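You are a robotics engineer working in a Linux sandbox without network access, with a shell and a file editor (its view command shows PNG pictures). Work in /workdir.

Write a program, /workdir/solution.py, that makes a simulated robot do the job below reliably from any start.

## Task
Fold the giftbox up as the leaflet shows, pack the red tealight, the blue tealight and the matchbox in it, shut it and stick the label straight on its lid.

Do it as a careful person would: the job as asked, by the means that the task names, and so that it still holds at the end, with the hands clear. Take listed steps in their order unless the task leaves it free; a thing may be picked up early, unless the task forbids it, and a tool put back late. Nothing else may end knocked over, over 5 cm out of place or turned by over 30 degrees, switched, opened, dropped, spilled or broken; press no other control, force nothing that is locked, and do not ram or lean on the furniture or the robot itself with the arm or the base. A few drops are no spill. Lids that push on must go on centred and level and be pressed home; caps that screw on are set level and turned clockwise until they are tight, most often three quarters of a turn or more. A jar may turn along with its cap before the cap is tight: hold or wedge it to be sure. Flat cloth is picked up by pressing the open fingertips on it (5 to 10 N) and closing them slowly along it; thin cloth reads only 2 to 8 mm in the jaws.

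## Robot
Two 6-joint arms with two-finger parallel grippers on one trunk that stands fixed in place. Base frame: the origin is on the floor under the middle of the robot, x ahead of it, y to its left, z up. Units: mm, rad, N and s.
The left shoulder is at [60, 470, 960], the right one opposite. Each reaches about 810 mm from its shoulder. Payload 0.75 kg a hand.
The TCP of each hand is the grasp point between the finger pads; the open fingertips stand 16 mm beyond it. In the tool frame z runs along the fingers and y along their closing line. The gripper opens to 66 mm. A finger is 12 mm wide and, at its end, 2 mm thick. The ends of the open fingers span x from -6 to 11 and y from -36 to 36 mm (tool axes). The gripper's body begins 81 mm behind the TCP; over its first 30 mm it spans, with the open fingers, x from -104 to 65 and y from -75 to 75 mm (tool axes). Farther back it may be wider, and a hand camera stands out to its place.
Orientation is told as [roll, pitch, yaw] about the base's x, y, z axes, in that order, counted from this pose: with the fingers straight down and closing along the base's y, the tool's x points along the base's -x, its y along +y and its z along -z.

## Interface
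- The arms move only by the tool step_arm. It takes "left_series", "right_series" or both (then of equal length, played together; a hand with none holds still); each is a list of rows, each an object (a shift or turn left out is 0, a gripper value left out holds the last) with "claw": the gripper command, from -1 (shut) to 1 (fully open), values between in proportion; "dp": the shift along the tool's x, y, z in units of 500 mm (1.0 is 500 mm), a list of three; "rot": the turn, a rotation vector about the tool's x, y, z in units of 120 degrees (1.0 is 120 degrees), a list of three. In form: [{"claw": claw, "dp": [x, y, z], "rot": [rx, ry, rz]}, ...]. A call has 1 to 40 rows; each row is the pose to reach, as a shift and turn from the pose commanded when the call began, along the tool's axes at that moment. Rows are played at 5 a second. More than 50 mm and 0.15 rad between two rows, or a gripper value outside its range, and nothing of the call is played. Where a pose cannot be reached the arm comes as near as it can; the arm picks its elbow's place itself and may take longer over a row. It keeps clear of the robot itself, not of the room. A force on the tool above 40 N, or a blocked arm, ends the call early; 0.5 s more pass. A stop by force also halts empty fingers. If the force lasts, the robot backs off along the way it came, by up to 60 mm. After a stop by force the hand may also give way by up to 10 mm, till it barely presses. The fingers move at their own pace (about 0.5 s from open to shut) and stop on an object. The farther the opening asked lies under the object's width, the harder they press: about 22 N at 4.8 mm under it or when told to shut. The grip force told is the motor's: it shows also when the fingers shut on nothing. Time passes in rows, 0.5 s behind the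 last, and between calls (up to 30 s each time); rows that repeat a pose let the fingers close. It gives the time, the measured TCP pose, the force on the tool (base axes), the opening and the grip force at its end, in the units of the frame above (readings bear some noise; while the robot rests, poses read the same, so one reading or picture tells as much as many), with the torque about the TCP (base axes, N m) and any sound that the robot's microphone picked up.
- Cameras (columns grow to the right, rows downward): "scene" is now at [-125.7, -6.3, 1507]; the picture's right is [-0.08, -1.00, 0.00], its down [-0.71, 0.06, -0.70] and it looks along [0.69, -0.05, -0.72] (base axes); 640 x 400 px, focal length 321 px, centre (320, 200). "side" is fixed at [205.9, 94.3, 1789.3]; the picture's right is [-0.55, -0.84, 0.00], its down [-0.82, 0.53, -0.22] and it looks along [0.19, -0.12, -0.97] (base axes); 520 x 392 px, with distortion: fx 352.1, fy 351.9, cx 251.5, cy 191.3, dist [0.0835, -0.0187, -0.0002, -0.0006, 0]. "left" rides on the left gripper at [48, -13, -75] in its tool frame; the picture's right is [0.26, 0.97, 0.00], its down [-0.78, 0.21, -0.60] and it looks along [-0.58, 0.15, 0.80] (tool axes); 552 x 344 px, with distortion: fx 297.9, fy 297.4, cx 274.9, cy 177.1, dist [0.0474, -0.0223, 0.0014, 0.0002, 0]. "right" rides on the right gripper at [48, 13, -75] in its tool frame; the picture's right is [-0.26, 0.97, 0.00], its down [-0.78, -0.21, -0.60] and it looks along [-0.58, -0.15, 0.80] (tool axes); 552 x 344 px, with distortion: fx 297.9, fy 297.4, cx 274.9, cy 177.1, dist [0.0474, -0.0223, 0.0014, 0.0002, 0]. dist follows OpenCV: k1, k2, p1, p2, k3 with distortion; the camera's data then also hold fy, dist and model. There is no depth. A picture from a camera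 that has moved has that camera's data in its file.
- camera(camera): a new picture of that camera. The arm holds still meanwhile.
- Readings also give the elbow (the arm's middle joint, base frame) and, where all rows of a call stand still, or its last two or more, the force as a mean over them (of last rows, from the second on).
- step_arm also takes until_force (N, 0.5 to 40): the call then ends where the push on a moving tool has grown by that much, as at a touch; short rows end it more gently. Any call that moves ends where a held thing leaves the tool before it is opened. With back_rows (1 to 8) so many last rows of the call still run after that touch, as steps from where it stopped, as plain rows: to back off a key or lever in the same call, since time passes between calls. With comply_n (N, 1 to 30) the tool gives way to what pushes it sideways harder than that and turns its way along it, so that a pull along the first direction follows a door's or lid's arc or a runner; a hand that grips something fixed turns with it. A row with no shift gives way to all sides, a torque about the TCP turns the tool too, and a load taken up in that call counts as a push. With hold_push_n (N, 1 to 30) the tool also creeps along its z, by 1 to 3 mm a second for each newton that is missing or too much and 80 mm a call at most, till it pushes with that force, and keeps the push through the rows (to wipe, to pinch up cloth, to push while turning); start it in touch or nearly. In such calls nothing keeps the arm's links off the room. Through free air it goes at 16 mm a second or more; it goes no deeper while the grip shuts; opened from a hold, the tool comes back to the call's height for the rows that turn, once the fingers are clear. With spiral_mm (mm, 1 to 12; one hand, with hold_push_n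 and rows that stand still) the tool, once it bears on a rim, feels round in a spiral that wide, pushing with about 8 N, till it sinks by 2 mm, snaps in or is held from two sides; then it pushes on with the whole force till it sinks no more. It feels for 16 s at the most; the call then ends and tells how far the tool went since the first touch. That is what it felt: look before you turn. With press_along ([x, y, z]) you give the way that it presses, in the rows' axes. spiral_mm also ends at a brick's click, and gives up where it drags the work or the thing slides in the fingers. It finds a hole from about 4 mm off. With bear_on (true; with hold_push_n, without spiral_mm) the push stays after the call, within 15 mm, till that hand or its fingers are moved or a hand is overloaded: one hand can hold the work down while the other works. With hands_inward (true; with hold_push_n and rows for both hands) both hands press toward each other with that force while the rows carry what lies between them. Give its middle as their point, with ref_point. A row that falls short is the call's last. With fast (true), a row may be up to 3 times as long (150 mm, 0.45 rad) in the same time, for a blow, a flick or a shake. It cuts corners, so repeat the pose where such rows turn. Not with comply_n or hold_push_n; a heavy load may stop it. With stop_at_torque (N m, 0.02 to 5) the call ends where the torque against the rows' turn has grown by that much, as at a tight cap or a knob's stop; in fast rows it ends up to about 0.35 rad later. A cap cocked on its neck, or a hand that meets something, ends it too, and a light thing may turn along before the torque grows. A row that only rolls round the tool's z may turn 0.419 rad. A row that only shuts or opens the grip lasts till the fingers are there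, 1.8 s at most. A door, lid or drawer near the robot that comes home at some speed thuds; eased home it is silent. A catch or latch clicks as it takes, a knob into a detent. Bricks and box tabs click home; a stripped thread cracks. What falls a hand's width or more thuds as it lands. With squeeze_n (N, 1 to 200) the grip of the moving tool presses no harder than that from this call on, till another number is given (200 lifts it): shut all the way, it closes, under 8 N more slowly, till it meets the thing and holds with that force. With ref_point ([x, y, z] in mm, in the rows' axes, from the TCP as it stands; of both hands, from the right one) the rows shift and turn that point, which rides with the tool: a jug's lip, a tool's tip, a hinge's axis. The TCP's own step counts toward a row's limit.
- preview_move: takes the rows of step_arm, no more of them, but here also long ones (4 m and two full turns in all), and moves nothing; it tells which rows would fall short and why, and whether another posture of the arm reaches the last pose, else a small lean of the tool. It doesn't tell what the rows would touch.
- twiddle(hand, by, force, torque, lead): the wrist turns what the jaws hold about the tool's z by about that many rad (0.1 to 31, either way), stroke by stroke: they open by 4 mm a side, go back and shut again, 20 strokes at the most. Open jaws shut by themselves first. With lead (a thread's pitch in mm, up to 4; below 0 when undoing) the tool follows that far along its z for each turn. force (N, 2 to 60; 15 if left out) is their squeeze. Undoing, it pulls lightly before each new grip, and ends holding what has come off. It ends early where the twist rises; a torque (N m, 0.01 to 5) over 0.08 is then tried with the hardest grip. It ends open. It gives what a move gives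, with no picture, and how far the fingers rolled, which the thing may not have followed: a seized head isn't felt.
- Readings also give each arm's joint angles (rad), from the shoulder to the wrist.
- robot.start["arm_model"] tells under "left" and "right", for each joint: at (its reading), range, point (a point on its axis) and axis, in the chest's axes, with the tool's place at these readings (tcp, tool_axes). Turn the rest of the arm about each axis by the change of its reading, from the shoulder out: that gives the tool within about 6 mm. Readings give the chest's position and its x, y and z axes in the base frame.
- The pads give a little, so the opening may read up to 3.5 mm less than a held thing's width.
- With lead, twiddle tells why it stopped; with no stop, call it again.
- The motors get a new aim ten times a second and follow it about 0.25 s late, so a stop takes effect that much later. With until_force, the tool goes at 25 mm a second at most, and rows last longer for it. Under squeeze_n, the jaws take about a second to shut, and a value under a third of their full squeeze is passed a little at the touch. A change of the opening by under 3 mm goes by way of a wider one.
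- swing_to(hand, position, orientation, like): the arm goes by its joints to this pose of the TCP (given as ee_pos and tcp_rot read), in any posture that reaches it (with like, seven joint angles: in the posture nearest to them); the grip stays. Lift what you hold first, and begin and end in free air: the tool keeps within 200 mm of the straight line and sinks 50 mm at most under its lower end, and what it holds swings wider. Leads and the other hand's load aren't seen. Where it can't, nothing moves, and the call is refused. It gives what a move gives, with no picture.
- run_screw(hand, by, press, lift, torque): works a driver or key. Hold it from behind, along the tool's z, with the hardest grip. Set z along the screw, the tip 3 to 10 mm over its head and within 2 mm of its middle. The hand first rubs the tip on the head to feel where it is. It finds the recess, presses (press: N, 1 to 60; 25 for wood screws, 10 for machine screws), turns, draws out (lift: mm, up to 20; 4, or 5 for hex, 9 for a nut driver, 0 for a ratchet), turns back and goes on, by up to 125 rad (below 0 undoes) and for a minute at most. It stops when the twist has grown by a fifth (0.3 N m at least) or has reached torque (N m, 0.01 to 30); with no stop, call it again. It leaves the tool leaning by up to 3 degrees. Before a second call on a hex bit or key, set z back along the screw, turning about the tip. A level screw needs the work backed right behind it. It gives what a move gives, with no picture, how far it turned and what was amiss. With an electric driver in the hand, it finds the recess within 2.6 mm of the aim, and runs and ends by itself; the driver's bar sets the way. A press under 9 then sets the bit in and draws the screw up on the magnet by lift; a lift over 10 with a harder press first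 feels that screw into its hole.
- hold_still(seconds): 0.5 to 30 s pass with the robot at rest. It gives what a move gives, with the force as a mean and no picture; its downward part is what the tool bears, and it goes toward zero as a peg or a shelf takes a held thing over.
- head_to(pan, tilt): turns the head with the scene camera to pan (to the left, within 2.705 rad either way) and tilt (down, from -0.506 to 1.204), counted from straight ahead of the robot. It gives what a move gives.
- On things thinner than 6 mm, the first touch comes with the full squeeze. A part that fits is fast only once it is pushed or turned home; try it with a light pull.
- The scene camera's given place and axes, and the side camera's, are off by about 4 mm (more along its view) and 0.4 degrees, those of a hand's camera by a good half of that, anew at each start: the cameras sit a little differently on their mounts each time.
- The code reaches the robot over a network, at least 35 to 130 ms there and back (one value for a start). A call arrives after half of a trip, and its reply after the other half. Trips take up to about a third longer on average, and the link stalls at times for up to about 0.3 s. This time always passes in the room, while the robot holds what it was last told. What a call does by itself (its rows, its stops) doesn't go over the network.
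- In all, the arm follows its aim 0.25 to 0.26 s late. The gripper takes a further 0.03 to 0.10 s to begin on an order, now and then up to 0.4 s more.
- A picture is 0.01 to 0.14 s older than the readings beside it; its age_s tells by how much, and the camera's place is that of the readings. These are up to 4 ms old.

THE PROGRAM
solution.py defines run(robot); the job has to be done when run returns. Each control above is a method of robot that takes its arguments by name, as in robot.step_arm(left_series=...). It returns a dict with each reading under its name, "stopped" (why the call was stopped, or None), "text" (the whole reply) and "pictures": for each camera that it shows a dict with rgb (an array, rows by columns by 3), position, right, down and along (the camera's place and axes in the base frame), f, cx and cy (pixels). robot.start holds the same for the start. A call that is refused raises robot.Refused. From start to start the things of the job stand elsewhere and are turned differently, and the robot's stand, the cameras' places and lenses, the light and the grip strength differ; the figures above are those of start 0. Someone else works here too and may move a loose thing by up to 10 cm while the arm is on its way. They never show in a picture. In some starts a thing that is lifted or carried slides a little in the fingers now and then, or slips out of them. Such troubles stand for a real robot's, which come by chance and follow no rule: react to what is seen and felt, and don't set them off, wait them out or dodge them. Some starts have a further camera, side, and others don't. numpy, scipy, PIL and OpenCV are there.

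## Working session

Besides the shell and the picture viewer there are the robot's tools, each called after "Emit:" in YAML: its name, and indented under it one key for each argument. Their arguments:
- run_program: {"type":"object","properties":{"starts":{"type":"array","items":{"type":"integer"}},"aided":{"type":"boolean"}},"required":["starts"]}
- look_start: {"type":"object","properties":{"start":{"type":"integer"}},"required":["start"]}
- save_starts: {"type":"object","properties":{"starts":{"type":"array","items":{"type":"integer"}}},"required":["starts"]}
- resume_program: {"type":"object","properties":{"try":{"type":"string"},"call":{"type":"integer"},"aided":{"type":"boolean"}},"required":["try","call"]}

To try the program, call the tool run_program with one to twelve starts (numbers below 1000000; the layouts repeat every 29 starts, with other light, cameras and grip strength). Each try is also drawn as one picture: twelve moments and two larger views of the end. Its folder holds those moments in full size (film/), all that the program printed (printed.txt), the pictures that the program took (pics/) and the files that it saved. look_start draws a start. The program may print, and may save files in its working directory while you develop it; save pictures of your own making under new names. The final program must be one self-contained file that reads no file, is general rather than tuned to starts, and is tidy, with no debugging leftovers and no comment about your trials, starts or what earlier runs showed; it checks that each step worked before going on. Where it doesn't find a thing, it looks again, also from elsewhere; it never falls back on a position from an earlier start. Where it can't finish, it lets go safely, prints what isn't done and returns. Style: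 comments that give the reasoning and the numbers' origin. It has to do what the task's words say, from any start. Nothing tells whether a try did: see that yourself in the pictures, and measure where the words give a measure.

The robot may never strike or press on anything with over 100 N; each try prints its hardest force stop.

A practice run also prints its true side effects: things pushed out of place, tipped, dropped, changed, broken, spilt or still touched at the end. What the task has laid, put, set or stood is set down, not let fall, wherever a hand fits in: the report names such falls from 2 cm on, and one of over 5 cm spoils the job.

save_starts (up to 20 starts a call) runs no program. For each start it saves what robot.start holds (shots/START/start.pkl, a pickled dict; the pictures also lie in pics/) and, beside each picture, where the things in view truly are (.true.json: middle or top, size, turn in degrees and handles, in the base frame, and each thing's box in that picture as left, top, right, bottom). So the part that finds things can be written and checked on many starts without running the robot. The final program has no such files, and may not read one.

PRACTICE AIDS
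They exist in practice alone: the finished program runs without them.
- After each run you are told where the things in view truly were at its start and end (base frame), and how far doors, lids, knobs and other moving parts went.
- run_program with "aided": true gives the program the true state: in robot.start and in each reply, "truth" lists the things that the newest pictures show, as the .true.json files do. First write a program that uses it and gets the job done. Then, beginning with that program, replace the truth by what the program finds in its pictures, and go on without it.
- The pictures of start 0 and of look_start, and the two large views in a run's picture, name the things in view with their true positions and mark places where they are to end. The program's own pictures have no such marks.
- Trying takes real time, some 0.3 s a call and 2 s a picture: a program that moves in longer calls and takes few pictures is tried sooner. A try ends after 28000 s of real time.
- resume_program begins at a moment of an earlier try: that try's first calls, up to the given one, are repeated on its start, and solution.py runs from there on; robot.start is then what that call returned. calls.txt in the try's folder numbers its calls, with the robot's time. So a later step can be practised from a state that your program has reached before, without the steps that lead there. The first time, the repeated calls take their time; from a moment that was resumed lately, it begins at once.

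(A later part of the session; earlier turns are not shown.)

```bash
cd /workdir/dev; cat p6_things.py p7_room.py p8_hands.py
```

```text
# ---------------------------------------------------------------- the things to pack

RED, BLUE, MATCHBOX = "red tealight", "blue tealight", "matchbox"


class Thing:
    """`place` is the middle of its underside and its yaw. Sizes (mm) are measured in the pictures."""

    def __init__(self, name, place):
        self.name, self.place = name, np.array(place, float)
        self.round = name != MATCHBOX
        self.width, self.height = (55, 22) if self.round else (36, 16)
        self.opening = min(66, self.width + 18)
        angles = np.arange(0, 360, 10) * DEG
        self.outline = (27.5 * np.c_[np.cos(angles), np.sin(angles)] if self.round
                        else along_outline(both_sides([(18, -26.5), (18, 26.5)]), 4))

    @property
    def frame(self):
        return frame(rz(self.place[3]), self.place[:3])

    def jaw_yaws(self):
        return np.arange(0, 360, 15) * DEG if self.round else self.place[3] + np.array([0, np.pi])

    def grip(self, lean):
        """The tool's pose in the thing's axes, with the pads at half its height."""
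        R = orient(*lean)
        return frame(R, [0, 0, self.height / 2] - R @ (TIP - [0, 0, 3]))

    def shell(self):
        return apply(self.frame, np.vstack([np.c_[share * self.outline, np.full(len(self.outline), z)] for share, z in
                                            ((1, 2), (1, self.height / 2), (1, self.height), (0.5, self.height))]))


# ---------------------------------------------------------------- keeping clear of things

TABLE = MAT - 8                          # the board is 8 mm thick
DECK = np.array([180.0, 833.0])          # x and z of the front edge of the robot's own platform
LEAFLET_X = 720.0                        # the leaflet stands beyond this
FOREARM_RADIUS = 42.0
LOAD = Convex(block((-28, 36), (-30, 30), (-5, 28)))      # what a carried thing takes up, in tool axes


def shell(xs, ys, zs, step=12.0):
    """Points all over a block's faces."""
    axes = [np.linspace(a, b, int((b - a) / step) + 2) for a, b in (xs, ys, zs)]
    points = np.stack(np.meshgrid(*axes), -1).reshape(-1, 3)
    return points[((points == points.min(0)) | (points == points.max(0))).any(1)]


BODY_SHELL = {hand: np.vstack([shell(*zip(part.corners.min(0), part.corners.max(0)), 20) for part in BODY[hand]])
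              for hand in HANDS}
FINGER_SHELL = np.vstack([np.linspace(FINGER.corners[k], FINGER.corners[n], 6)
                          for k, n in ((0, 4), (1, 5), (2, 6), (3, 7), (4, 8), (5, 10), (6, 12), (7, 14))])


def hand_shell(hand, opening):
    finger = FINGER_SHELL + [0, opening / 2, 0]
    return np.vstack([finger, finger * [1, -1, 1], BODY_SHELL[hand]])


def segment_distance(points, a, b):
    share = np.clip((points - a) @ (b - a) / ((b - a) @ (b - a)), 0, 1)
    return np.linalg.norm(points - a - share[:, None] * (b - a), axis=1)


def strain(arm, T):
    """0 if the arm takes the pose with ease; grows as it nears a limit, to 1 at the limit and on."""
    q = arm.reading_for(T)
    short = np.linalg.norm(arm.pose_at(q)[:3, 3] - T[:3, 3])
    # A straight wrist (joint 5 at 0) or a stretched elbow (joint 3 at 0.2) makes the joints race.
    margins = np.r_[q - JOINT_MIN, JOINT_MAX - q, q[4] - 0.12, q[2] - 0.2, 2.4 - abs(q[3])]
    return max(0, 1 - (margins.min() - 0.08) / 0.15) + max(0, short - 1)


class Room:
    """What a hand could run into: the box, the things on the table, the robot's platform, the other arm."""

    def __init__(self, arms):
        self.arms = arms
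        self.box = None
        self.solids = {}                 # name: points on its surface
        self.laden = set()               # the hands that carry something

    def lift(self, hand, thing):
        self.solids.pop(thing.name, None)
        self.laden.add(hand)

    def put(self, hand, thing, F):
        thing.place[:] = *F[:3, 3], np.arctan2(F[1, 0], F[0, 0])
        self.solids[thing.name] = thing.shell()
        self.laden.discard(hand)

    def obstacles(self, hand, box=True, other=True, without=()):
        clouds = [points for name, points in self.solids.items() if name not in without]
        if box and self.box is not None:
            clouds += [apply(pose, PANEL_POINTS[name][::2]) for name, pose in zip(NAMES, self.box.poses())
                       if name not in without]
        if other:
            arm = self.arms[LEFT if hand == RIGHT else RIGHT]
            clouds.append(apply(arm.goal, hand_shell(arm.hand, 33 * (arm.claw + 1))))
            elbow, wrist, axes, _ = links(arm.hand, joints_for(arm.hand, arm.goal))
            ring = FOREARM_RADIUS * np.array([turn(axes[3] * k * np.pi / 4) @ axes[2] for k in range(8)])
            clouds.append((np.linspace(elbow, wrist + 30 * unit(wrist - elbow), 14)[:, None] + ring).reshape(-1, 3))
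        return np.vstack(clouds + [np.zeros((1, 3))]).astype(np.float32)

    def gap(self, hand, T, opening, obstacles, ground=True):
        """The least distance (mm) of hand and forearm from the obstacles and the fixed surroundings."""
        local = ((obstacles - T[:3, 3]) @ T[:3, :3]).astype(np.float32)
        near = local[(np.abs(local - [-20, 0, -100]) < [135, 120, 160]).all(1)]
        gaps = [40.0]
        if len(near):
            gaps += [finger_distance(near, opening).min(), body_distance(hand, near).min()]
            if hand in self.laden:
                gaps.append(LOAD.distance(near).min())
        elbow, wrist, _, _ = links(hand, joints_for(hand, T))
        gaps.append(segment_distance(obstacles, elbow, wrist).min() - FOREARM_RADIUS)
        outside = hand_shell(hand, opening)
        points = apply(T, outside)
        gaps += [LEAFLET_X - points[:, 0].max(), (points[0 if ground else len(FINGER_SHELL) * 2:, 2] - MAT).min()]
        # The robot minds its platform by its readings, the hand meets it by its true pose.
        read = apply(forward(hand, self.arms[hand].reading_for(T)), outside)
        gaps.append(np.max(np.vstack([points, read])[:, ::2] - DECK, axis=1).min() - 10)
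        return min(gaps)

    def route(self, hand, goal, claw, obstacles, margin=18.0):
        """Poses from where the hand is to the goal: away, across by the joints while the jaws go to `claw`, and in."""
        arm = self.arms[hand]

        def cost(poses, claw=max(claw, arm.claw)):
            opening = 33 * (claw + 1)
            gaps = np.array([self.gap(hand, T, opening, obstacles) for T in poses])
            return (np.maximum(0, margin - gaps) ** 2).sum() + 300 * np.maximum(0, 2 - gaps).sum()

        def exits(T, claw):
            found = []
            outward, up = np.array([0, -MIRROR[hand], 0]), np.array([0, 0, 1])
            for way in (0 * up, 40 * up, 90 * up, 160 * up, -50 * T[:3, 2], 70 * outward, 70 * outward + 60 * up,
                        -70 * T[:3, 2] + 70 * up, 130 * outward + 120 * up):
                count = int(np.linalg.norm(way) / 12) + 1
                poses = [shifted(T, way * k / count) for k in range(count + 1)]
                if not way.any() or strain(arm, poses[-1]) < 1:
                    found.append((cost(poses[1:], claw) * way.any() + 0.3 * np.linalg.norm(way), poses))
            return found

        def across(A, B):
            a, b = arm.reading_for(A), arm.reading_for(B)
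            count = int(np.abs(b - a) @ [500, 450, 350, 150, 200, 80] / 25) + 2
            return [A] + [arm.pose_at(q) for q in np.linspace(a, b, count + 1)[1:-1]] + [B]

        direct = across(arm.goal, goal)
        if cost(direct[1:-1]) == 0:
            return direct
        best, entries = (np.inf, None), exits(goal, claw)
        for ends, away, back in sorted(((a[0] + b[0], a[1], b[1]) for a in exits(arm.goal, arm.claw) for b in entries),
                                       key=lambda choice: choice[0]):
            if ends >= best[0]:
                break
            middle = across(away[-1], back[-1])
            total = ends + cost(middle[1:-1]) + 2 * len(middle)
            if total < best[0]:
                best = (total, [away[-1]] + middle[1:-1] + [back[-1], goal])
        return best[1]


# ---------------------------------------------------------------- moving about and looking

class Unfinished(Exception):
    """The job cannot go on."""


def side_hand(side):
    return RIGHT if side > 0 else LEFT


def mirrored(lean, side):
    """Leans are written for the right hand on the box's right side."""
    return np.array([side * lean[0], lean[1], side * lean[2]], float)


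AHEAD = rz(-90 * DEG)                    # box axes when its front faces the robot
AT_REST = (330, 360, MAT + 190), (15, 0, 20)        # fingertips (x, outward, z) and lean of an idle hand

# Fingertips (from the middle of the blank) and leans for calibrating: from high up to low down,
# with the turns of the wrist that the folding needs.
CALIBRATION = [((90, -30, 150), (10, 15, 0)), ((150, 0, 110), (10, 0, 85)), ((110, 50, 70), (15, 5, 170)),
               ((100, 0, 50), (35, 5, 130)), ((90, 20, 50), (38, 12, 70)), ((110, -20, 45), (35, 10, 0)),
               ((120, 0, 45), (5, -18, -45)), ((150, -70, 50), (-8, 22, 25))]


# To check the box, a hand looks at its side of it from above and from outside. With the target at
# IN_VIEW (tool axes), most of the box shows beyond or between the open fingers.
IN_VIEW = (-62, 0, 175)
VIEW_LEANS = ((12, -40, 180), (20, -5, 90))
LOW, HIGH = (105, 10, 25), (85, 20, 95)  # targets in box axes: the tray, the upright lid


class Worker(Rig):
    """The robot, with what it knows of the room."""

    def __init__(self, robot):
        super().__init__(robot)
        self.room = Room(self.arms)
        self.head_error = np.zeros(6)
        self.things = {}
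        self.pinning = {}                # hand: the pose at which it holds the box down

    @property
    def box(self):
        return self.room.box

    def travel(self, hand, T, claw=None, speed=180, without=(), carrying=False):
        """Through free air to T; the jaws go to `claw` once the hand has drawn away."""
        arm = self.arms[hand]
        claw = arm.claw if claw is None else claw
        q = arm.reading_for(T)
        if (q < JOINT_MIN).any() or (q > JOINT_MAX).any() or np.linalg.norm(arm.pose_at(q) - T) > 2:
            raise Mishap("out of reach")
        self.unpin(hand)
        keys = self.room.route(hand, T, claw, self.room.obstacles(hand, without=without))
        if arm.adrift:
            self.move({hand: [keys[0]]})
            self.swing(hand, keys[0])
        paths = [(arm.goal, arm.claw, np.zeros(3))]
        # Thin the keys out to rows of even pace.
        dense = [blend(A, B, (k + 1) / n) for A, B in zip([arm.goal] + keys, keys)
                 for n in [rows_between(A, B, 20)] for k in range(n)]
        away = rows_between(arm.goal, keys[0], 20)
        for k, (pose, after) in enumerate(zip(dense, dense[1:] + [None])):
            if after is None or rows_between(paths[-1][0], after, speed) > 1 or k == away - 1:
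                paths.append((pose, claw if k >= away else arm.claw, np.zeros(3)))
        self.play({hand: paths[1:]}, free=True, carrying=carrying)
        if arm.adrift:
            self.swing(hand, T)

    def unpin(self, hand):
        if self.pinning.pop(hand, None) is not None:
            T = self.arms[hand].goal
            self.move({hand: [T, shifted(T, [0, 0, 18])]}, 60)

    def attempt(self, step, *arguments):
        try:
            step(*arguments)
        except Mishap as mishap:
            self.note("MISHAP", step.__name__, mishap)
            self.draw_back()

    def draw_back(self):
        """A working hand lets go of the card and leaves along its fingers."""
        for hand, arm in self.arms.items():
            if hand not in self.pinning and self.room.gap(hand, arm.goal, 66, self.room.obstacles(hand)) < 20:
                claw = arm.claw if hand in self.room.laden else claw_for(min(66, arm.opening + 14))
                out = shifted(arm.goal, -35 * arm.goal[:3, 2])
                with contextlib.suppress(Mishap):
                    self.move({hand: [(arm.goal, claw)] * 3 + [out, shifted(out, [0, 0, 25])]}, 50)

    def rest(self, hand, aside=0):
        (x, y, z), lean = AT_REST
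        side = MIRROR[hand]
        self.travel(hand, frame(AHEAD, (x, -side * (y + aside), z)) @ tip_at((0, 0, 0), mirrored(lean, side)), 1)

    def eased(self, hand, T, margin):
        """T, drawn toward the shoulder until it is in easy reach and raised until it is clear."""
        obstacles = self.room.obstacles(hand)
        for _ in range(25):
            if strain(self.arms[hand], T) > 0.3:
                T = shifted(T, 12 * unit((shoulder(hand) - T[:3, 3]) * [1, 1, 0]))
            elif self.room.gap(hand, T, 66, obstacles) < margin:
                T = shifted(T, [0, 0, 10])
        return T

    def view(self, camera):
        picture = self.call("camera", camera=camera)["pictures"][camera]
        if camera in HANDS:
            return hand_view(self.arms[camera], picture)
        given = camera_pose(picture)
        return View(picture, lambda: given @ frame(turn(self.head_error[:3]), self.head_error[3:]))

    def observe(self, side, target):
        """Pictures of one side of the box: the scene camera's, then two by that side's hand."""
        hand, views = side_hand(side), []
        poses = [self.box.frame @ frame(R, np.multiply(target, [side, 1, 1]) - R @ IN_VIEW)
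                 for R in (orient(*mirrored(lean, side)) for lean in VIEW_LEANS)]
        for T in poses:
            self.travel(hand, self.eased(hand, T, 25), 1, 230)
            views.append(self.view(hand))
        return [self.view("scene")] + views

    def look(self, side, target=LOW, doubtful=()):
        locate(self.box, self.observe(side, target), doubtful)

    def glance(self, *hands):
        """A look from where the hands are."""
        locate(self.box, [self.view(camera) for camera in ("scene",) + hands])

    def calibrate(self, hand):
        """Learn the arm's errors from how the flat blank shows in its camera. Returns whether that worked."""
        arm, side, views = self.arms[hand], MIRROR[hand], []
        middle = frame(AHEAD, apply(self.box.frame, MIDDLE))
        with arm.relearning():
            arm.error[:] = 0
        for n, ((x, y, z), lean) in enumerate(CALIBRATION):
            T = middle @ tip_at((side * x, y, z), mirrored(lean, side))
            self.travel(hand, self.eased(hand, T, 35 if n < 2 else 20), 1)
            views.append(self.view(hand))
            with arm.relearning():
                matches = fit(self.box, views, [(arm.error, 0 * arm.SPREAD, arm.SPREAD)],
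                              (70, 50, 35, 25, 15, 8, 4) if n < 2 else (25, 12, 6, 4))
            self.note("cal", hand, n, "%.2f %.2f" % (agreement(self.box, matches[-1:]), agreement(self.box, matches)))
            # The hand goes low from the third pose on, which is safe only if the pictures agree so far.
            if n and agreement(self.box, matches) < 0.6:
                return False
        return True

    def note(self, *words):
        pass
```

```bash
cd /workdir/dev; cat p9_fold.py
```

```text
# ---------------------------------------------------------------- folding the tray

def arc(start, end, step=8):
    """Angles from after `start` up to `end`."""
    return np.linspace(start, end, int(abs(end - start) / step) + 2)[1:]


def flap_angles(side, outer, bend, share=0.8):
    """A side flap with its outer wall at `outer`; `share` of the `bend` after it is in the top crease."""
    top = min(share * bend, 90)
    return {("outer", side): outer, ("top", side): top, ("inner", side): bend - top}


def flap_pose(side, outer, bend, share=0.8):
    return panel_poses(flap_angles(side, outer, bend, share))["inner", side]


def jaws_at(side, point, lean, skew=0, spin=0, width=0, finger=0, depth=0):
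    """The pose for jaws that close across a side wall.

    The hand leans outward by `lean` and toward the front by `skew`. `point` (outward, Y, Z) is
    taken by the lower corner of the outer (1) or inner (-1) finger's pad, `depth` from its end.
    """
    R = ry(side * lean * DEG) @ rx(skew * DEG) @ orient(0, 0, side * spin)
    corner = -np.sign(R[2, 0]) * min(4.7, abs(skew))
    on_pad = TIP + [corner, finger * np.sign(side * R[0, 1]) * width / 2, -depth]
    return frame(R, np.multiply(point, [side, 1, 1]) - R @ on_pad)


def flap_end(side, outer, bend, share=0.8):
    """How far out and how high the end of a side flap is."""
    x, _, z = apply(flap_pose(side, outer, bend, share), [side * 215, 0, 0])
    return side * x, z


def flap_grip(side, outer, bend, skew, y, spin=0, out=0):
    """The pose that pinches a flap's inner wall in its middle, or lies `out` mm short of that."""
    P = flap_pose(side, outer, bend)
    R = ry(side * (90 - outer - bend) * DEG) @ rx(skew * DEG) @ orient(0, 0, spin)
    return frame(R, apply(P, [side * 192, y, CARD / 2]) - R @ [4.5, 0, 12 + out])


def rolled(angle, y, T, lift=0):
    """T turned about the crease that runs along X at y, and lifted off the table a little."""
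    pivot, R = np.array([0, y, CARD / 2]), rx(angle * DEG)
    return frame(R, pivot + R @ ([0, 0, lift] - pivot)) @ T


class Stroke:
    """A finger that pushes a panel round a crease.

    `spot` is where it touches, on the flat blank, and `leans` tells the hand's lean at some angles;
    a lean may be followed by how far the finger has slid from the spot by then, inward and toward
    the front. The leans are those that keep the hand farthest from the box, the table and the
    joints' limits.
    """

    def __init__(self, side, crease, panel, spot, leans, opening=0, finger=0, face=-1):
        self.side, self.hand = side, side_hand(side)
        self.crease, self.panel, self.spot, self.leans = crease, panel, (side * spot[0], spot[1]), leans
        self.opening, self.finger, self.face = opening, side * finger, face

    def key(self, box, angle, off=0, push=0):
        P = panel_poses({**box.angles, self.crease: angle})[self.panel]
        *lean, inward, forward = np.r_[lean_at(self.leans, angle), 0, 0][:5]
        spot = (self.spot[0] - self.side * inward, self.spot[1] - forward)
        T = touch(P, self.panel, spot, mirrored(lean, self.side), self.opening, self.finger, self.face)
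        return shifted(T, self.face * off * P[:3, 2]), self.opening, -self.face * push * P[:3, 2]


# Edges of the flat blank by which it can be pushed round anticlockwise: a point and the way outward.
PUSHED_EDGES = (((196, -42, 0), (0, -1, 0)), ((95, -93, 0), (0, -1, 0)), ((-155.5, -64, 0), (-1, 0, 0)),
                ((-196, 42, 0), (0, 1, 0)), ((-70, 225, 0), (0, 1, 0)), ((147, 150, 0), (1, 0, 0)))
# For each long wall: the skew and Y of the grip on the flap, where and with what lean the wall is held
# down, how far and how long the rest is tilted, and how far the crease then springs back.
TILTS = {"front": (-15, 15, (50, -75), (5, -10, 0), 52, 8, 28),
         "back": (42, -15, (85, 78), (37, 10, 10), -62, 15, -36)}
FRONT_STROKE = Stroke(-1, "front", "front", (35, -84),
                      {22: (13, -22, 93), 50: (17, -15, 93), 75: (20, -12, 92), 100: (20, -10, 92)}, 34, 1)
BACK_STROKE = Stroke(-1, "back", "tuck", (88, 195), {
    21: (58, -6, 88, 0, 0), 42: (60, -6, 78, 4, 0), 60: (58, 10, 70, 11, 0), 90: (35, 15, 65, 16, 0),
    120: (15, 5, 65, 16, 0), 136: (15, 5, 65, 16, 10), 146: (15, 5, 65, 16, 88)})
EAR_LEANS = {"back ear": {15: (38, 14, 0), 35: (40, 2, 0), 52: (42, -9, 0), 70: (36, -10, 0), 90: (15, -12, -5),
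                          110: (5, -22, -20), 145: (7, -31, -29)},
             "front ear": {30: (5, 0, 170), 55: (15, 0, 170), 80: (5, -10, 150), 105: (15, -10, 170),
                           130: (5, -10, 185), 150: (5, 0, 170)}}
WING_LEANS = {0: (8, -5, 180), 20: (5, -20, 180), 40: (5, -28, 180), 60: (5, -42, 180), 80: (5, -56, 180),
              100: (5, -68, 180)}


class Folder(Worker):
    """Folds the blank into a tray.

    A crease springs back to about 0.6 of the angle that it was held at, once it has had some
    15 s to set, so whatever is to stand upright by itself is first bent to about 145 degrees.
    """

    def do(self, hand, keys, speed=60, **options):
        """Move through keys in box axes: (pose, opening) or (pose, opening, push)."""
        B = self.box.frame
        return self.move({hand: [(B @ key[0], claw_for(key[1]), B[:3, :3] @ key[2] if key[2:] else None)
                                 for key in keys]}, speed, **options)

    def here(self, hand):
        """The pose that a hand was last sent to, in box axes."""
        return inverse(self.box.frame) @ self.arms[hand].goal

    def approach(self, hand, T, opening, coming_from):
        """To T (box axes), with the last bit from the given offset, and exactly."""
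        self.travel(hand, self.box.frame @ shifted(T, coming_from), claw_for(opening))
        self.do(hand, [(T, opening)], 120, free=True)
        self.settle(hand)

    def withdraw(self, hand, *ways, opening=None, speed=100):
        T, opening = self.here(hand), 33 * (self.arms[hand].claw + 1) if opening is None else opening
        self.do(hand, [(T, opening)] + [(shifted(T, way), opening) for way in ways], speed)

    def wait(self, seconds):
        self.call("hold_still", seconds=seconds)

    def press(self, hand, T, force, opening=0):
        """Hold the card down with the fingertips, unless they are doing so at this pose already."""
        arm, push = self.arms[hand], np.array([0, 0, -force])
        if hand in self.pinning and np.abs(self.pinning[hand] - self.box.frame @ T).max() < 5:
            if arm.adrift:
                self.swing(hand, self.pinning[hand], push)
            return
        self.approach(hand, shifted(T, [0, 0, 6]), opening, [0, 0, 12])
        self.pinning[hand] = self.box.frame @ T
        self.do(hand, [(T, opening), (T, opening, push)], 30)

    def pin(self, hand, spot, lean, force=25, height=CARD, opening=0):
        """25 N keep the card from sliding under a stroke."""
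        self.press(hand, tip_at((*spot, height + 2), mirrored(lean, MIRROR[hand])), force, opening)

    def bring(self, creases, least, step, side, *arguments):
        """Repeat a step until the pictures show the creases' angles to add up to `least`."""
        def short():
            return least - sum(self.box[name] for name in creases)

        for _ in range(3):
            self.attempt(step, side, *arguments)
            self.look(side, HIGH if creases[0] in ("lid", "tuck", ("wing", side)) else LOW, creases)
            self.note("RETRY" if short() > 0 else "ok", step.__name__, side, [round(self.box[name]) for name in creases])
            if short() <= 0:
                return
        if short() > 0.2 * least:
            raise Unfinished(f"the card does not stay folded at {creases}")

    def sweep(self, stroke, start, end, speed=90, push=0):
        self.do(stroke.hand, [stroke.key(self.box, angle, push=push) for angle in arc(start, end, 5)], speed)
        self.box[stroke.crease] = end

    def set_folds(self, angles):
        for name, angle in angles.items():
            self.box[name] = angle

    def pinch(self, hand, T):
        """Slide the jaws along the card that lies between them to T, and shut them."""
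        self.do(hand, [(self.here(hand), 14)] * 3 + [(T, 14)], 100)
        self.settle(hand, 1.5, 2)
        self.do(hand, [(T, 0)] * 3)

    def turn_blank(self, by):
        """Held at its middle, the flat blank is pushed round anticlockwise by an edge on the left hand's side."""
        B = self.box.frame
        centre = apply(B, MIDDLE)

        def bearing(edge):
            # The left hand reaches from 53 to 144 degrees left of ahead, as seen from the middle.
            x, y, _ = apply(B, edge[0]) - centre
            return (np.arctan2(y, x) - 53 * DEG) % (2 * np.pi)

        def square(point, lean):
            return inverse(B) @ frame(AHEAD, point) @ tip_at((0, 0, 0), lean)

        def pusher(angle, off, z=1):
            spot = apply(B, np.add(point, np.multiply(off, outward)) + [0, 0, z])
            return square(centre + rz(angle * DEG) @ (spot - centre), (-21, 0, 0))

        point, outward = edge = min(PUSHED_EDGES, key=bearing)
        by = min(by, 91 * DEG - bearing(edge)) / DEG
        self.press(RIGHT, square(centre + [0, 0, CARD + 2], (25, 0, 0)), 12)
        self.approach(LEFT, pusher(0, 12, 8), 0, [0, 0, 20])
        self.do(LEFT, [(pusher(0, 12), 0)] + [(pusher(angle, 3), 0, [0, 0, -6]) for angle in (0, *arc(0, by, 5))], 70)
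        self.note("turned")
        self.do(LEFT, [(pusher(by, 10), 0), (pusher(by, 12, 30), 0)])

    def drag_blank(self, place):
        """The left flap, bent up and pinched, is the handle by which the blank is moved and tilted."""
        self.pin(RIGHT, (20, 0), (25, 0, 0))
        grip = self.take_flap(-1, -15, 15, 0)
        self.unpin(RIGHT)
        self.box.place[:] = place
        self.do(LEFT, [(grip, 0)], 50)
        self.note("dragged")
        self.release_blank()

    def release_blank(self):
        self.hold_blank()
        self.do(LEFT, [(self.here(LEFT), 66)] * 3)
        self.withdraw(LEFT, [-10, 0, 0], [-10, 0, 50])
        self.set_folds(flap_angles(-1, 0, 42))

    def hold_blank(self):
        """Once its back wall is creased, the blank would tip over onto its lid if it were not held."""
        self.pin(RIGHT, (42, 18), (20, 0, -40))

    def crease_flap(self, side):
        """Bend a flat side flap up at the crease on top of its outer wall.

        A finger that presses against the flap's end carries it up by friction, and the flap stays
        high enough for the 2 mm fingertip to get under it. Then that finger bends the inner wall
        up while the other holds the outer wall down, so that the right crease breaks.
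        """
        hand, inward = side_hand(side), np.array([-side, 0, 0])
        if self.box["back"] < 60:
            y, skew = 0, 0
            self.pin(side_hand(-side), (-side * 20, 0), (25, 0, 0))
        else:
            y, skew = -24, 17            # clear of the upright lid
            self.hold_floor(side)

        def key(x, z, lean, press=0, down=0):
            return jaws_at(side, (x, y, z), lean, width=66, finger=1), 66, press * inward - [0, 0, down]

        self.approach(hand, key(220, 10, 12)[0], 66, [0, 0, 30])
        self.do(hand, [key(220, 1, 12), key(220, 1, 12, 0, 4), key(213, 1, 12, 2, 4), key(213, 1, 12, 6, 3),
                       key(213, 1, 12, 6, 3), key(213, 7, 12, 6), key(213, 7, 12), key(222, 7, 12)], 20)
        self.do(hand, [key(222, 7, 30), key(221, 1, 30), key(220, 1, 30, 0, 3)])
        self.do(hand, [key(208, 1, 30, 2, 3)], 20)
        self.note("under")
        keys = []
        for outer, bend, depth, width in ((7, 6, 8, 56), (13, 11, 8, 46), (18, 18, 10, 38)):
            x, z = flap_end(side, outer, bend, 0.5)
            keys.append((jaws_at(side, (x, y, z), 30, width=width, finger=1, depth=depth), width))
        self.do(hand, keys, 40)
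        self.note("lifted")
        self.do(hand, [(jaws_at(side, (x, y, z), lean, share * skew, width=width, finger=1), width)
                       for x, z, lean, width, share in ((190, 22, 30, 32, 0), (178, 4, 30, 29, 0),
                                                        (174, 2.5, 15, 24, 0.3), (171, 2.5, 0, 20, 1))], 50)
        self.wait(6)
        self.note("creased")
        self.withdraw(hand, [side * 10, -8, 30], [side * 20, -15, 60])
        self.set_folds(flap_angles(side, 0, 40))

    def take_flap(self, side, skew, y, spin):
        """Push a creased flap's inner wall upright and pinch it. Returns the grip."""
        def pad(bend):
            # The pad is too grippy to slide on the flap's end, so it follows the end's arc.
            x, z = flap_end(side, 3, bend)
            width = max(24, x - 150)
            return jaws_at(side, (x, y, z), 3, skew, spin, width, 1, 10), width

        hand, grip = side_hand(side), flap_grip(side, 2, 85, skew, y, spin)
        self.approach(hand, shifted(pad(24)[0], [side * 4, 0, 0]), pad(24)[1], [0, 0, 45])
        self.do(hand, [pad(angle) for angle in arc(24, 82)], 50)
        self.note("upright")
        self.pinch(hand, grip)
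        self.note("pinched")
        return grip

    def break_wall(self, side, wall):
        """No finger gets under a long wall. So it is held down while the rest is tilted up round it, by a flap."""
        def tilt(start, end, lift=0):
            self.do(LEFT, [(rolled(angle, PANELS[wall][1][1], grip, lift), 0) for angle in arc(start, end)], 80)

        skew, y, spot, lean, most, seconds, sprung = TILTS[wall]
        self.hold_blank()
        grip = self.take_flap(side, skew, y, 0)
        self.pin(RIGHT, spot, lean)
        tilt(0, most, 2)
        self.wait(seconds)
        self.note("tilted")
        # Pushed back beyond its rest, the crease would lose what it has gained.
        tilt(most, sprung)
        del self.pinning[RIGHT]
        self.withdraw(RIGHT, [8, 0, 15], [90, 0, 90] if wall == "back" else [8, -15, 50])
        tilt(sprung, 0)
        self.box[wall] = abs(sprung) - 2
        self.release_blank()

    def raise_front(self, side):
        self.hold_blank()
        stroke, start = FRONT_STROKE, np.clip(self.box["front"] - 4, 18, 55)
        self.approach(stroke.hand, shifted(stroke.key(self.box, start)[0], [0, -6, 0]), stroke.opening, [0, 0, 25])
        self.sweep(stroke, start - 1, start, 30)
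        self.sweep(stroke, start, 154, 70, push=2.3)
        self.wait(25)
        self.note("front held")
        self.sweep(stroke, 154, 74)
        self.withdraw(stroke.hand, [0, 0, 40])
        self.box["front"] = 88

    def raise_back(self, side):
        """The lid is the lever. It will swing over the floor, so the blank is held by its right flap."""
        self.pin(LEFT, (-90, 5), (20, 0, 0), 15)
        self.pin(RIGHT, (190, 0), (20, 0, 60), 28)
        stroke, start = BACK_STROKE, np.clip(self.box["back"] - 8, 18, 60)
        self.approach(stroke.hand, stroke.key(self.box, start)[0], 0, [-70, 0, 0])
        self.note("under")
        self.sweep(stroke, start, 157)
        self.wait(25)
        self.note("back held")
        self.sweep(stroke, 157, 78)
        self.withdraw(stroke.hand, [-10, 15, 30])
        self.box["back"] = 91

    def lean_back(self, side):
        """A creased wall stays where it is put within some 14 degrees. Leant back, it leaves room for the hands."""
        stroke = Stroke(side, "back", "tuck", (70, 205), {0: (30, -3, 30)}, face=1)
        self.approach(stroke.hand, stroke.key(self.box, 100)[0], 0, [0, -5, 35])
        self.sweep(stroke, 100, 71, 80)
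        self.sweep(stroke, 71, 88, 80)
        self.withdraw(stroke.hand, [0, -10, 35])
        self.box["back"] = 79

    def hold_floor(self, side):
        """The hand that is not working on this side holds the floor down from the other end.

        Fingertips set apart keep the box from turning.
        """
        if side_hand(side) in self.pinning:
            self.look(side)
        self.pin(side_hand(-side), (-side * 70, 8), (0, -20, 180), opening=28)

    def fold_ear(self, side, name):
        self.hold_floor(side)
        if name == "back ear" and self.box["back"] > 84:
            self.lean_back(side)
        stroke = Stroke(side, (name, side), (name, side), (147, 69 if name == "back ear" else -69), EAR_LEANS[name])
        # Raising the walls may have bent the ear outward.
        start = 45 if self.box[name, side] > 65 else -25 if name == "back ear" else -42
        self.approach(stroke.hand, stroke.key(self.box, start, off=6)[0], 0, [side * 25, 0, 15])
        self.sweep(stroke, start, 145, 80)
        self.wait(10)
        self.note("ear held")
        self.sweep(stroke, 145, 65)
        self.withdraw(stroke.hand, [side * 15, 0, 50])
        self.box[name, side] = 88

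    def right_walls(self, side):
        """Folding the ears pushes the long walls outward; a short push sets them upright again."""
        for stroke, way in ((Stroke(side, "front", "front", (85, -84), {0: (0, -15, 30)}), [0, -5, 40]),
                            (Stroke(side, "back", ("wing", side), (136, 150), {0: (45, -5, 30)}), [side * 40, 0, 10])):
            self.approach(stroke.hand, stroke.key(self.box, 70)[0], 0, way)
            self.sweep(stroke, 70, 96, 60)
            self.sweep(stroke, 96, 76, 60)
            self.withdraw(stroke.hand, way)
            self.box[stroke.crease] = 89

    def raise_outer(self, side):
        """With the inner wall pinched, break the outer wall's crease."""
        def grip(outer, bend, opening=0, out=0):
            return flap_grip(side, outer, bend, 10, -20, 180, out), opening

        hand = side_hand(side)
        self.hold_floor(side)
        self.take_flap(side, 10, -20, 180)
        self.do(hand, [grip(20, 70), grip(40, 55), grip(58, 44), grip(72, 34)])
        self.wait(6)
        self.note("raised")
        self.do(hand, [grip(58, 40), grip(45, 43)] + [grip(45, 43, 24)] * 3 + [grip(45, 43, 24, 40)])
        self.set_folds(flap_angles(side, 42, 40))

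    def lock_side(self, side):
        """Roll the inner wall over the ears and squeeze it against the outer wall until its tab locks.

        The inner finger does the pushing, first with its back, then with its end, last with its
        pad, while the outer finger keeps the outer wall upright.
        """
        self.hold_floor(side)
        self.right_walls(side)
        self.look(side)
        hand, self.heard = side_hand(side), ""
        outer, bend = self.box["outer", side], self.box["top", side] + self.box["inner", side]

        def key(outer, bend, reach, lean, width=None, off=0):
            x, _, z = apply(flap_pose(side, outer, bend, 0.9), [side * (168 + reach), 0, -off])
            width = width or (117.5 - side * x) / np.cos(lean * DEG)
            return jaws_at(side, (side * x, -10, z), lean, 13 - 0.25 * lean, 180 - lean, width, -1), width

        self.approach(hand, key(outer, bend, 34, 20, 56, 14)[0], 56, [side * 12, 0, 12])
        self.do(hand, [key(outer + (80 - outer) * min(1, 1.15 * u), bend + (100 - bend) * u ** 1.5, 34, 20, 56)
                       for u in (0.3, 0.6, 0.8, 1)])
        self.note("pushed")
        self.do(hand, [key(90, 90, 28, 20)], 30)
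        self.note("straddled")
        # Near the end the finger pushes level, so that the tab can ride over the floor to its slot.
        self.do(hand, [key(90, bend, reach, lean) for bend, reach, lean in (
            (105, 28, 18), (120, 28, 15), (135, 29, 12), (150, 30, 8), (158, 29, 6), (166, 27, 4), (173, 26, 2),
            (180, 26, 0))], 25)
        self.note("down")
        T = self.here(hand)
        self.do(hand, [(T, 3.5)] * 12)
        self.note("squeezed")
        self.do(hand, [(T, 3.5, [0, 0, -force]) for force in (10, 20, 30, 30, 30, 30, 10, 0)])
        self.note("seated")
        self.do(hand, [(T, 20)] * 4)
        self.withdraw(hand, [0, -8, 45], [0, -30, 85])
        self.set_folds(flap_angles(side, 90, 180))
        for arm in self.arms.values():
            arm.adrift = True            # the robot slackens both arms when the jaws snap home

    def press_home(self, side):
        """A tab that stands in its slot without having clicked is pushed home from above."""
        hand = side_hand(side)
        self.hold_floor(side)
        T = tip_at((side * 111, -8, RIM + 2), mirrored((0, -15, 90), side))
        self.approach(hand, shifted(T, [0, 0, 6]), 0, [0, 0, 15])
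        self.do(hand, [(T, 0)] + [(T, 0, [0, 0, -force]) for force in (10, 10, 20, 20, 25, 25, 10, 0)], 30)
        self.note("pressed home")
        self.withdraw(hand, [0, -8, 45], [0, -30, 85])

    def hold_rim(self, side):
        """The hand that is not working on this side holds the tray by the top of the other side wall."""
        if side_hand(side) in self.pinning:
            self.look(side, HIGH)
        self.pin(side_hand(-side), (-side * 114, -15), (40, 0, 30), 28, RIM)

    def fold_tuck(self, side):
        """The lid cannot bear a push on the tuck's unbroken crease. So the tuck is first pinched and turned."""
        hand = side_hand(side)
        self.hold_rim(side)

        def grip(angle, opening=0):
            P = panel_poses({**self.box.angles, "lid": self.box["lid"] - angle / 14, "tuck": angle})["tuck"]
            R = rz(-side * 10 * DEG) @ np.array([[side, 0, 0], [0, 0, -1], [0, side, 0]])
            return P @ frame(R, [side * 80, 209, CARD / 2] - R @ TIP), opening

        start = self.box["tuck"]
        self.approach(hand, *grip(start, 30), [0, 0, 35])
        self.pinch(hand, grip(start)[0])
        self.note("pinched")
        self.do(hand, [grip(angle) for angle in arc(start, 72)], 70)
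        self.note("turned")
        lean = mirrored(lean_of(grip(72)[0][:3, :3]), side)
        stroke = Stroke(side, "tuck", "tuck", (80, 209), {0: lean}, 50, -1)
        self.do(hand, [stroke.key(self.box, 66)], 20)
        self.note("opened")
        self.sweep(stroke, 66, 135, 40)
        self.wait(12)
        self.note("tuck held")
        self.sweep(stroke, 135, 62, 60)
        self.withdraw(hand, [0, -40, 15])
        self.box["tuck"] = 76

    def fold_wing(self, side):
        self.hold_rim(side)
        stroke = Stroke(side, ("wing", side), ("wing", side), (138, 143), WING_LEANS)
        start = 45 if self.box["wing", side] > 65 else -10
        self.approach(stroke.hand, stroke.key(self.box, start, off=8)[0], 0, [side * 30, 0, 15])
        self.sweep(stroke, start, 167, 80)
        self.wait(12)
        self.note("wing held")
        self.sweep(stroke, 167, 76)
        self.withdraw(stroke.hand, [side * 25, -15, 10])
        self.box["wing", side] = 95
```

```bash
cd /workdir/dev; cat pa_pack.py pb_shut.py pc_label.py pd_job.py g1.py
```

```text
# ---------------------------------------------------------------- packing

SLOTS = {MATCHBOX: 0, RED: -57, BLUE: 57}        # box X; this leaves a finger's room between the things
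PACK_LEAN = (0, -21, 180)                # the hand's cameras then clear the lid, and the fingers the front wall
OTHER_LEANS = (PACK_LEAN, (0, 0, 0), (0, -21, 0))


class Packer(Folder):
    """The left hand moves the things, which all lie on its side."""

    def freedom(self, thing, T, obstacles):
        """How much room (mm) the left hand has to come down to T; the joints' limits count likewise."""
        poses = [shifted(T, [0, 0, up]) for up in (0, 25, 70)]
        ease = 20 - 20 * max(strain(self.arms[LEFT], pose) for pose in poses)
        return ease if ease < 0 else min([ease] + [self.room.gap(LEFT, pose, thing.opening, obstacles, False) for pose in poses])

    def best_grip(self, thing, leans):
        """(freedom, yaw, lean). Among free grips, the one that turns the wrist least on the way to the box."""
        arm, obstacles = self.arms[LEFT], self.room.obstacles(LEFT, without=[thing.name])
        at_box, found = arm.reading_for(self.box.frame @ thing.grip(leans[0])), []
        for lean in leans:
            for yaw in thing.jaw_yaws():
                T = frame(rz(yaw), thing.place[:3]) @ thing.grip(lean)
                free = self.freedom(thing, T, obstacles)
                found.append((min(free, 14) - np.abs(arm.reading_for(T) - at_box)[3:].sum(), free, yaw, lean))
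        return max(found)[1:]

    def pick(self, thing, leans):
        """Returns the grip. The thing may be moved at any time, so it is looked at twice on the way down."""
        free, yaw, lean = self.best_grip(thing, leans)
        grip, F = thing.grip(lean), frame(rz(yaw), thing.place[:3])
        for height, leeway in ((65, 25), (thing.height + 8, 3)):
            self.travel(LEFT, shifted(F @ grip, [0, 0, height]), claw_for(thing.opening), without=[thing.name] * (height < 65))
            if not self.look_at(thing) or np.linalg.norm(thing.place[:2] - F[:2, 3]) > leeway:
                raise Mishap(f"the {thing.name} has moved")
            F = frame(rz(max(thing.jaw_yaws(), key=lambda other: np.cos(other - yaw))), thing.place[:3])
        T = F @ grip
        self.move({LEFT: [shifted(T, [0, 0, thing.height])]}, 50, free=True)
        self.settle(LEFT, 1.5)
        self.move({LEFT: [T]}, 50)
        self.move({LEFT: [(T, claw_for(thing.width - 8))] * 6})
        self.note("gripped", thing.name, "free %.0f" % free)
        if not self.holds(thing):
            raise Mishap(f"the {thing.name} is not between the pads")
        self.room.lift(LEFT, thing)
        self.taken_from, self.grip = F, grip
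        self.move({LEFT: [shifted(T, [0, 0, 25])]}, 70, carrying=True)
        return grip

    def holds(self, thing):
        """The pads give by about 2 mm; empty jaws close on to the 8 mm less that were asked."""
        return abs(self.arms[LEFT].opening - (thing.width - 2)) < 3.5

    def set_down(self, thing, F, grip, over):
        """Set the held thing down at the frame F, coming from `over` mm above it."""
        self.travel(LEFT, shifted(F @ grip, [0, 0, over]), speed=140, carrying=True)
        T = F @ self.look_at_load(thing, grip)
        self.move({LEFT: [shifted(T, [0, 0, over])]}, 60, free=True, carrying=True)
        self.settle(LEFT, 1.5)
        self.note("over")
        self.move({LEFT: [shifted(T, [0, 0, 8])]}, 60, carrying=True)
        self.move({LEFT: [T, T]}, 20, carrying=True)
        self.note("down")
        self.move({LEFT: [(T, claw_for(thing.width + 5))] * 4})
        self.room.put(LEFT, thing, F)
        self.move({LEFT: [shifted(T, -25 * T[:3, 2]), shifted(T, [0, 0, over - 20] - 25 * T[:3, 2])]}, 60)

    def handle(self, thing, done, step, *arguments):
        """Repeat a step until the thing is seen where it should be. It may slip, or be moved meanwhile."""
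        for _ in range(6):
            if done():
                return
            self.attempt(step, thing, *arguments)
            if LEFT in self.room.laden and self.holds(thing):
                self.attempt(self.set_down, thing, self.taken_from, self.grip, 25)
            self.room.laden.discard(LEFT)
            self.find(thing)
        if not done():
            raise Unfinished(f"the {thing.name} could not be moved")

    def find(self, thing):
        self.travel(LEFT, self.eased(LEFT, frame(AHEAD, thing.place[:3]) @ shifted(thing.grip(PACK_LEAN), [0, 0, 90]), 15), 1)
        if not self.look_at(thing):
            self.rest(LEFT, 190)
            self.find_things(self.view("scene"))

    def set_aside(self, thing, leeway):
        """To a free spot on the board where `leeway` is not negative, turned so that it can be packed later."""
        grip = self.pick(thing, OTHER_LEANS)
        apart = np.min([np.linalg.norm(self.board - other.place[:2], axis=1)
                        for other in self.things.values() if other is not thing], 0)
        worth = np.minimum(np.minimum(leeway(self.board), apart - 75), 10)
        worth -= 0.02 * np.linalg.norm(self.board - thing.place[:2], axis=1)
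        obstacles, held = self.room.obstacles(LEFT), self.arms[LEFT].goal @ inverse(grip)
        best = (-np.inf, None)
        for k in np.argsort(-worth)[:150:3]:
            for by in (0, 40, -40, 80, -80):
                F = frame(rz(by * DEG) @ held[:3, :3], [*self.board[k], MAT])
                if worth[k] - abs(by) / 40 > best[0]:
                    later = max(self.freedom(thing, F @ frame(rz(half)) @ thing.grip(PACK_LEAN), obstacles) for half in (0, np.pi))
                    short = 12 - min(self.freedom(thing, F @ grip, obstacles), later, 12)
                    best = max(best, (worth[k] - abs(by) / 40 - 3 * short, F), key=lambda choice: choice[0])
        self.set_down(thing, best[1], grip, 35)
        self.note("parked", thing.name, thing.place[:2], leeway(thing.place[None, :2]), "%.0f" % best[0])

    def clear_away(self, places, turning):
        """Things are set aside that lie where the blank will be, or the left hand beside it."""
        def leeway(points):
            x, y = np.array([(points - place[:2]) @ rz(place[2])[:2, :2] for place in places]).transpose(2, 0, 1)
            # How far the hand reaches beside the lid and beside the left flap, plus a thing's radius.
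            beside = np.minimum(-235 - x, np.maximum(-280 - x, np.abs(y) - 90)).min(0)
            round_middle = np.linalg.norm(points - apply(self.box.frame, MIDDLE)[:2], axis=1) - 275
            return np.minimum(beside, round_middle) if turning else beside

        for thing in self.things.values():
            self.handle(thing, lambda: leeway(thing.place[None, :2])[0] > -5, self.set_aside, leeway)

    def packed(self, thing):
        x, y, z = apply(inverse(self.box.frame), thing.place[:3])
        return abs(x) < 100 and abs(y) < 40 and z < 20

    def pack(self, thing):
        if self.best_grip(thing, [PACK_LEAN])[0] < 3:
            self.set_aside(thing, lambda points: points[:, 1] - self.box.place[1] - 190)
        self.glance(RIGHT)
        grip = self.pick(thing, [PACK_LEAN])
        self.set_down(thing, self.box.frame @ frame(p=(SLOTS[thing.name], 2, CARD)), grip, RIM + 12)


# ---------------------------------------------------------------- shutting the lid

def lid_spots(lid, tuck):
    """Where (Y, Z) the fingertips touch the outside of the lid and of the tuck, on both sides of their crease."""
    poses = panel_poses({"back": 90, "lid": lid, "tuck": tuck})
    return apply(poses["lid"], [0, 160, 0])[1:], apply(poses["tuck"], [0, 204, 0])[1:]


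class Closer(Packer):
    def shut(self, side):
        """One finger swings the lid, the other bends the tuck in so that it passes inside the front wall."""
        hand = side_hand(side)
        self.hold_rim(side)

        def jaws(lid, rear, front, share=1):
            y, z = rear - front
            R = rx(np.arctan2(z, y)) @ orient(side * 10, 0, side * 90)
            # The lid's crease takes 3 N to break and 1.8 N from then on.
            push = np.interp(lid, [0, 8, 22, 35], [0, 3, 3, 1.8]) * np.array([0, -np.cos(lid * DEG), -np.sin(lid * DEG)])
            return frame(R, [-side * 15, *(rear + front) / 2] - R @ TIP), np.hypot(y, z), share * push

        def lid_only(lid, lean=0, opening=62):
            rear = lid_spots(lid, 0)[0]
            return jaws(lid, rear, rear - opening * np.array([np.cos(lean * DEG), np.sin(lean * DEG)]))

        def both(lid, tuck):
            return jaws(lid, *lid_spots(lid, tuck), 0.55)

        start, tuck = min(self.box["lid"], 45) - 5, self.box["tuck"]
        self.approach(hand, *lid_only(start)[:2], [0, 0, 45])
        self.do(hand, [lid_only(lid) for lid in arc(start, 48, 5)], 50)
        self.box["lid"] = 48
        self.glance(hand)
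        self.do(hand, [both(49, angle) for angle in arc(tuck - 12, 119)], 30)
        self.note("tuck bent")
        self.do(hand, [both(56, 120), both(63, 120), both(70, 117), both(77, 112)], 25)
        self.note("tuck in")
        self.do(hand, [lid_only(78, 28, 40), lid_only(80, 10, 52)], 30)
        self.note("let go")
        self.do(hand, [lid_only(lid, 10, 52) for lid in (84, 90)], 20)
        self.note("down")
        self.do(hand, [lid_only(90, 10, 52)[:2] + ([0, 0, -force],) for force in (5, 10, 10, 10, 0)])
        self.note("pressed")
        self.withdraw(hand, [0, 0, 50], speed=30)
        self.box["lid"] = self.box["tuck"] = 90


# ---------------------------------------------------------------- the label
# Label axes: from its middle, X along its length to the right, Y away from the robot.

LABEL_SPOT = np.array([20.0, 1.0, 47.5])  # box axes; the leaflet shows the label a little right of the lid's middle
PINCH = np.array([26.0, -18.0, 0.0])     # in the right front corner, which stands out over the feeder's lip
FOLD_LINE = np.array([12.5, 0.0, 0.0])   # the label bends here when that end is raised


def label_grip(roll=0, pitch=0):
    """Jaws that reach in from the right and close across the label, in label axes."""
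    R = ry(-roll * DEG) @ rx(-pitch * DEG) @ rz(67 * DEG) @ np.array([[-1, 0, 0], [0, 0, 1], [0, 1, 0.0]])
    return frame(R, PINCH - R @ TIP)


def end_raised(angle, about=FOLD_LINE):
    R = ry(-angle * DEG)
    return frame(R, about - R @ about)


class Labeller(Closer):
    def label_views(self):
        """From two sides, with the wrist much as it will be for the pinch, so that its errors cancel."""
        views = []
        for roll, pitch, way in ((25, 55, [25, -15, 60]), (10, 40, [20, -25, 30])):
            self.travel(RIGHT, self.label.frame @ shifted(label_grip(roll, pitch), way), 1)
            views.append(self.view(RIGHT))
        return views

    def peel(self):
        """Pulled, the label takes its feeder along. It comes off when one end is rolled up."""
        self.look_at_label()
        L, grip = self.label.frame, shifted(label_grip(0, 14), [0, 0, 0.8])
        start = end_raised(8, PINCH) @ grip
        self.travel(RIGHT, L @ shifted(start, [12, -35, 12]), claw_for(20))
        self.move({RIGHT: [L @ shifted(start, [4, -18, 0])]}, 80, free=True)
        self.settle(RIGHT)
        self.note("before")
        self.move({RIGHT: [L @ start]}, 40)
        self.move({RIGHT: [(L @ start, claw_for(opening)) for opening in (10, 5, 0, 0, 0, 0, 0, 0, 0)]})
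        self.note("pinched")
        self.move({RIGHT: [L @ shifted(end_raised(roll) @ grip, [0, 0, roll / 5]) for roll in (8, 12, 16, 20, 20)]}, 15)
        self.note("rolled")
        self.move({RIGHT: [L @ shifted(end_raised(15) @ grip, [0, 0, 14]), L @ shifted(end_raised(15) @ grip, [0, 0, 45])]}, 30)
        self.note("up")

    def stick(self):
        """The far end lands first. The left hand then holds the label down while the right one slides out."""
        F = self.box.frame @ frame(p=LABEL_SPOT)
        tilt = 28

        def laid(slope, up=0):
            # The left edge stays in its place while the free 50 mm of the label sink to this slope.
            rise = np.array([50 * (np.cos(slope * DEG) - 1), 0, 50 * np.sin(slope * DEG) + up])
            return F @ shifted(end_raised(tilt) @ label_grip(), rise)

        def presser(x, z, opening, force=0):
            return tip_at(LABEL_SPOT + [x, 0, z], (-20, 0, -90)), opening, [0, 0, -force]

        self.travel(LEFT, self.box.frame @ presser(-45, 60, 66)[0], 1)
        self.move({RIGHT: [laid(32, 25)]}, 100)
        self.move({RIGHT: [laid(32, 10)]}, 40, free=True)
        self.settle(RIGHT)
        self.note("hover")
        self.look_at_held()
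        self.move({RIGHT: [laid(32, 2), laid(28), laid(21)]}, 15)
        self.note("landed")
        self.move({RIGHT: [laid(14), laid(7), laid(1)]}, 20)
        self.note("laid")
        self.do(LEFT, [presser(-22, 10, 38), presser(-22, 2, 38), presser(-22, 1, 38, 8), presser(-22, 1, 38, 8),
                       presser(-22, 8, 38), presser(-2, 8, 38), presser(-2, 1, 38), presser(-2, 1, 38, 10)], 40)
        self.note("held")
        T = shifted(laid(1), [0, 0, 2])
        self.move({RIGHT: [(T, claw_for(5))] * 5})
        self.note("opened")
        self.move({RIGHT: [shifted(T, -25 * T[:3, 2])]}, 15)
        self.note("slid")
        self.move({RIGHT: [shifted(T, [0, 0, 30] - 70 * T[:3, 2])]}, 80)
        self.note("out")
        for x, opening in ((24, 38), (24, 0), (0, 0), (-24, 0)):
            self.withdraw(LEFT, [0, 0, 12], speed=40)
            self.do(LEFT, [presser(x, 12, opening)] * 3 + [presser(x, 2, opening)] + [presser(x, 1, opening, 10)] * 3, 40)
        self.withdraw(LEFT, [0, 0, 15], [-20, 0, 60])
        self.note("rubbed")


# ---------------------------------------------------------------- the job

class Job(Labeller):
    def find_box(self):
        """With both hands out of the scene camera's way."""
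        for hand in HANDS:
            self.rest(hand, 190)
        for pan, tilt in ((0, 0.88), (0.25, 0.8), (-0.25, 0.95)):
            self.call("head_to", pan=pan, tilt=tilt)
            view = self.view("scene")
            self.room.box = find_blank(view)
            if self.box is not None:
                return self.find_things(view)
        raise Unfinished("the flat giftbox is nowhere to be seen")

    def survey(self):
        """The blank is the measure for both arms, so it must not have been moved meanwhile."""
        self.find_box()
        for hand in HANDS:
            for _ in range(4):
                before = self.box.frame
                fits = self.calibrate(hand)
                self.find_box()
                if fits and np.abs(apply(self.box.frame - before, [[-150, 0, 0], [150, 0, 0]])).max() < 4:
                    break
                self.note("RETRY cal", hand, fits)
            else:
                raise Unfinished("the hands' cameras do not agree with the scene camera")

    def lay_out(self):
        """Square to the robot, within both arms' reach, with room for the right hand beside the feeder."""
        x = np.clip(apply(self.box.frame, MIDDLE)[0] - 88, 385, 415)
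        place = np.array([x, self.label.frame[1, 3] + 365, -90 * DEG])

        def misplaced():
            off = self.box.place - place
            return max(np.linalg.norm(off[:2]) / 12, abs(wrapped(off[2])) / (3 * DEG))

        for _ in range(7):
            if abs(wrapped(place[2] - self.box.place[2])) < 25 * DEG:
                break
            self.clear_away([place], True)
            self.attempt(self.turn_blank, (place[2] - self.box.place[2]) % (2 * np.pi))
            self.find_box()
        else:
            raise Unfinished("the blank could not be turned round")
        self.clear_away([self.box.place, place], False)
        self.look(-1)
        self.bring([("top", -1), ("inner", -1)], 25, self.crease_flap, -1)
        for n in range(3):
            if misplaced() > 1:
                self.attempt(self.drag_blank, place)
                self.look(-1)
                self.note("RETRY drag" if misplaced() > 1 else "ok drag", self.box.place - place, wrapped(self.box.place[2] - place[2]) / DEG)
        if misplaced() > 3:
            raise Unfinished("the blank could not be drawn into reach")

    def raise_walls(self):
        self.bring(["front"], 19, self.break_wall, -1, "front")
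        self.bring(["back"], 23, self.break_wall, -1, "back")
        self.bring(["front"], 80, self.raise_front, -1)
        self.bring(["back"], 80, self.raise_back, -1)

    def fold_ears(self):
        for side in (-1, 1):
            for name in ("back ear", "front ear"):
                self.bring([(name, side)], 73, self.fold_ear, side, name)

    def fold_sides(self):
        self.bring([("top", 1), ("inner", 1)], 25, self.crease_flap, 1)
        for side in (1, -1):
            creases = [("outer", side), ("top", side), ("inner", side)]
            self.bring(creases[:1], 28, self.raise_outer, side)
            self.bring(creases, 250, self.lock_side, side)
            if "click" not in self.heard:
                self.bring(creases, 250, self.press_home, side)

    def pack_things(self):
        self.look(1)
        for name in SLOTS:
            thing = self.things[name]
            self.handle(thing, lambda: self.packed(thing), self.pack)

    def shut_box(self):
        side = -1 if self.box.place[1] > 0 else 1
        self.look(-1, HIGH)
        self.bring([("wing", -side)], 78, self.fold_wing, -side)
        self.bring(["tuck"], 58, self.fold_tuck, side)
        self.bring([("wing", side)], 78, self.fold_wing, side)
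        self.bring(["lid"], 84, self.shut, side)

    def label_box(self):
        self.look(1)
        self.look(-1)
        self.peel()
        self.stick()
        for hand in HANDS:
            self.rest(hand)

    def run(self):
        for part in (self.survey, self.lay_out, self.raise_walls, self.fold_ears, self.fold_sides, self.pack_things,
                     self.shut_box, self.label_box):
            part()
def run(robot):
    import traceback
    g=Dev(robot); g.quiet=True; t=time.time()
    try: g.run(); g.look(1); print('DONE label',g.inlabel())
    except Exception as e: print('FAILED',g.n,repr(e)[:200],['%s:%d'%(f.function,f.lineno) for f in inspect.trace(0)][2:8])
    print('n %d robot %.0f cpu %.0f real %.0f'%(g.n,g.reply['time_s'],time.process_time(),time.time()-t))
```

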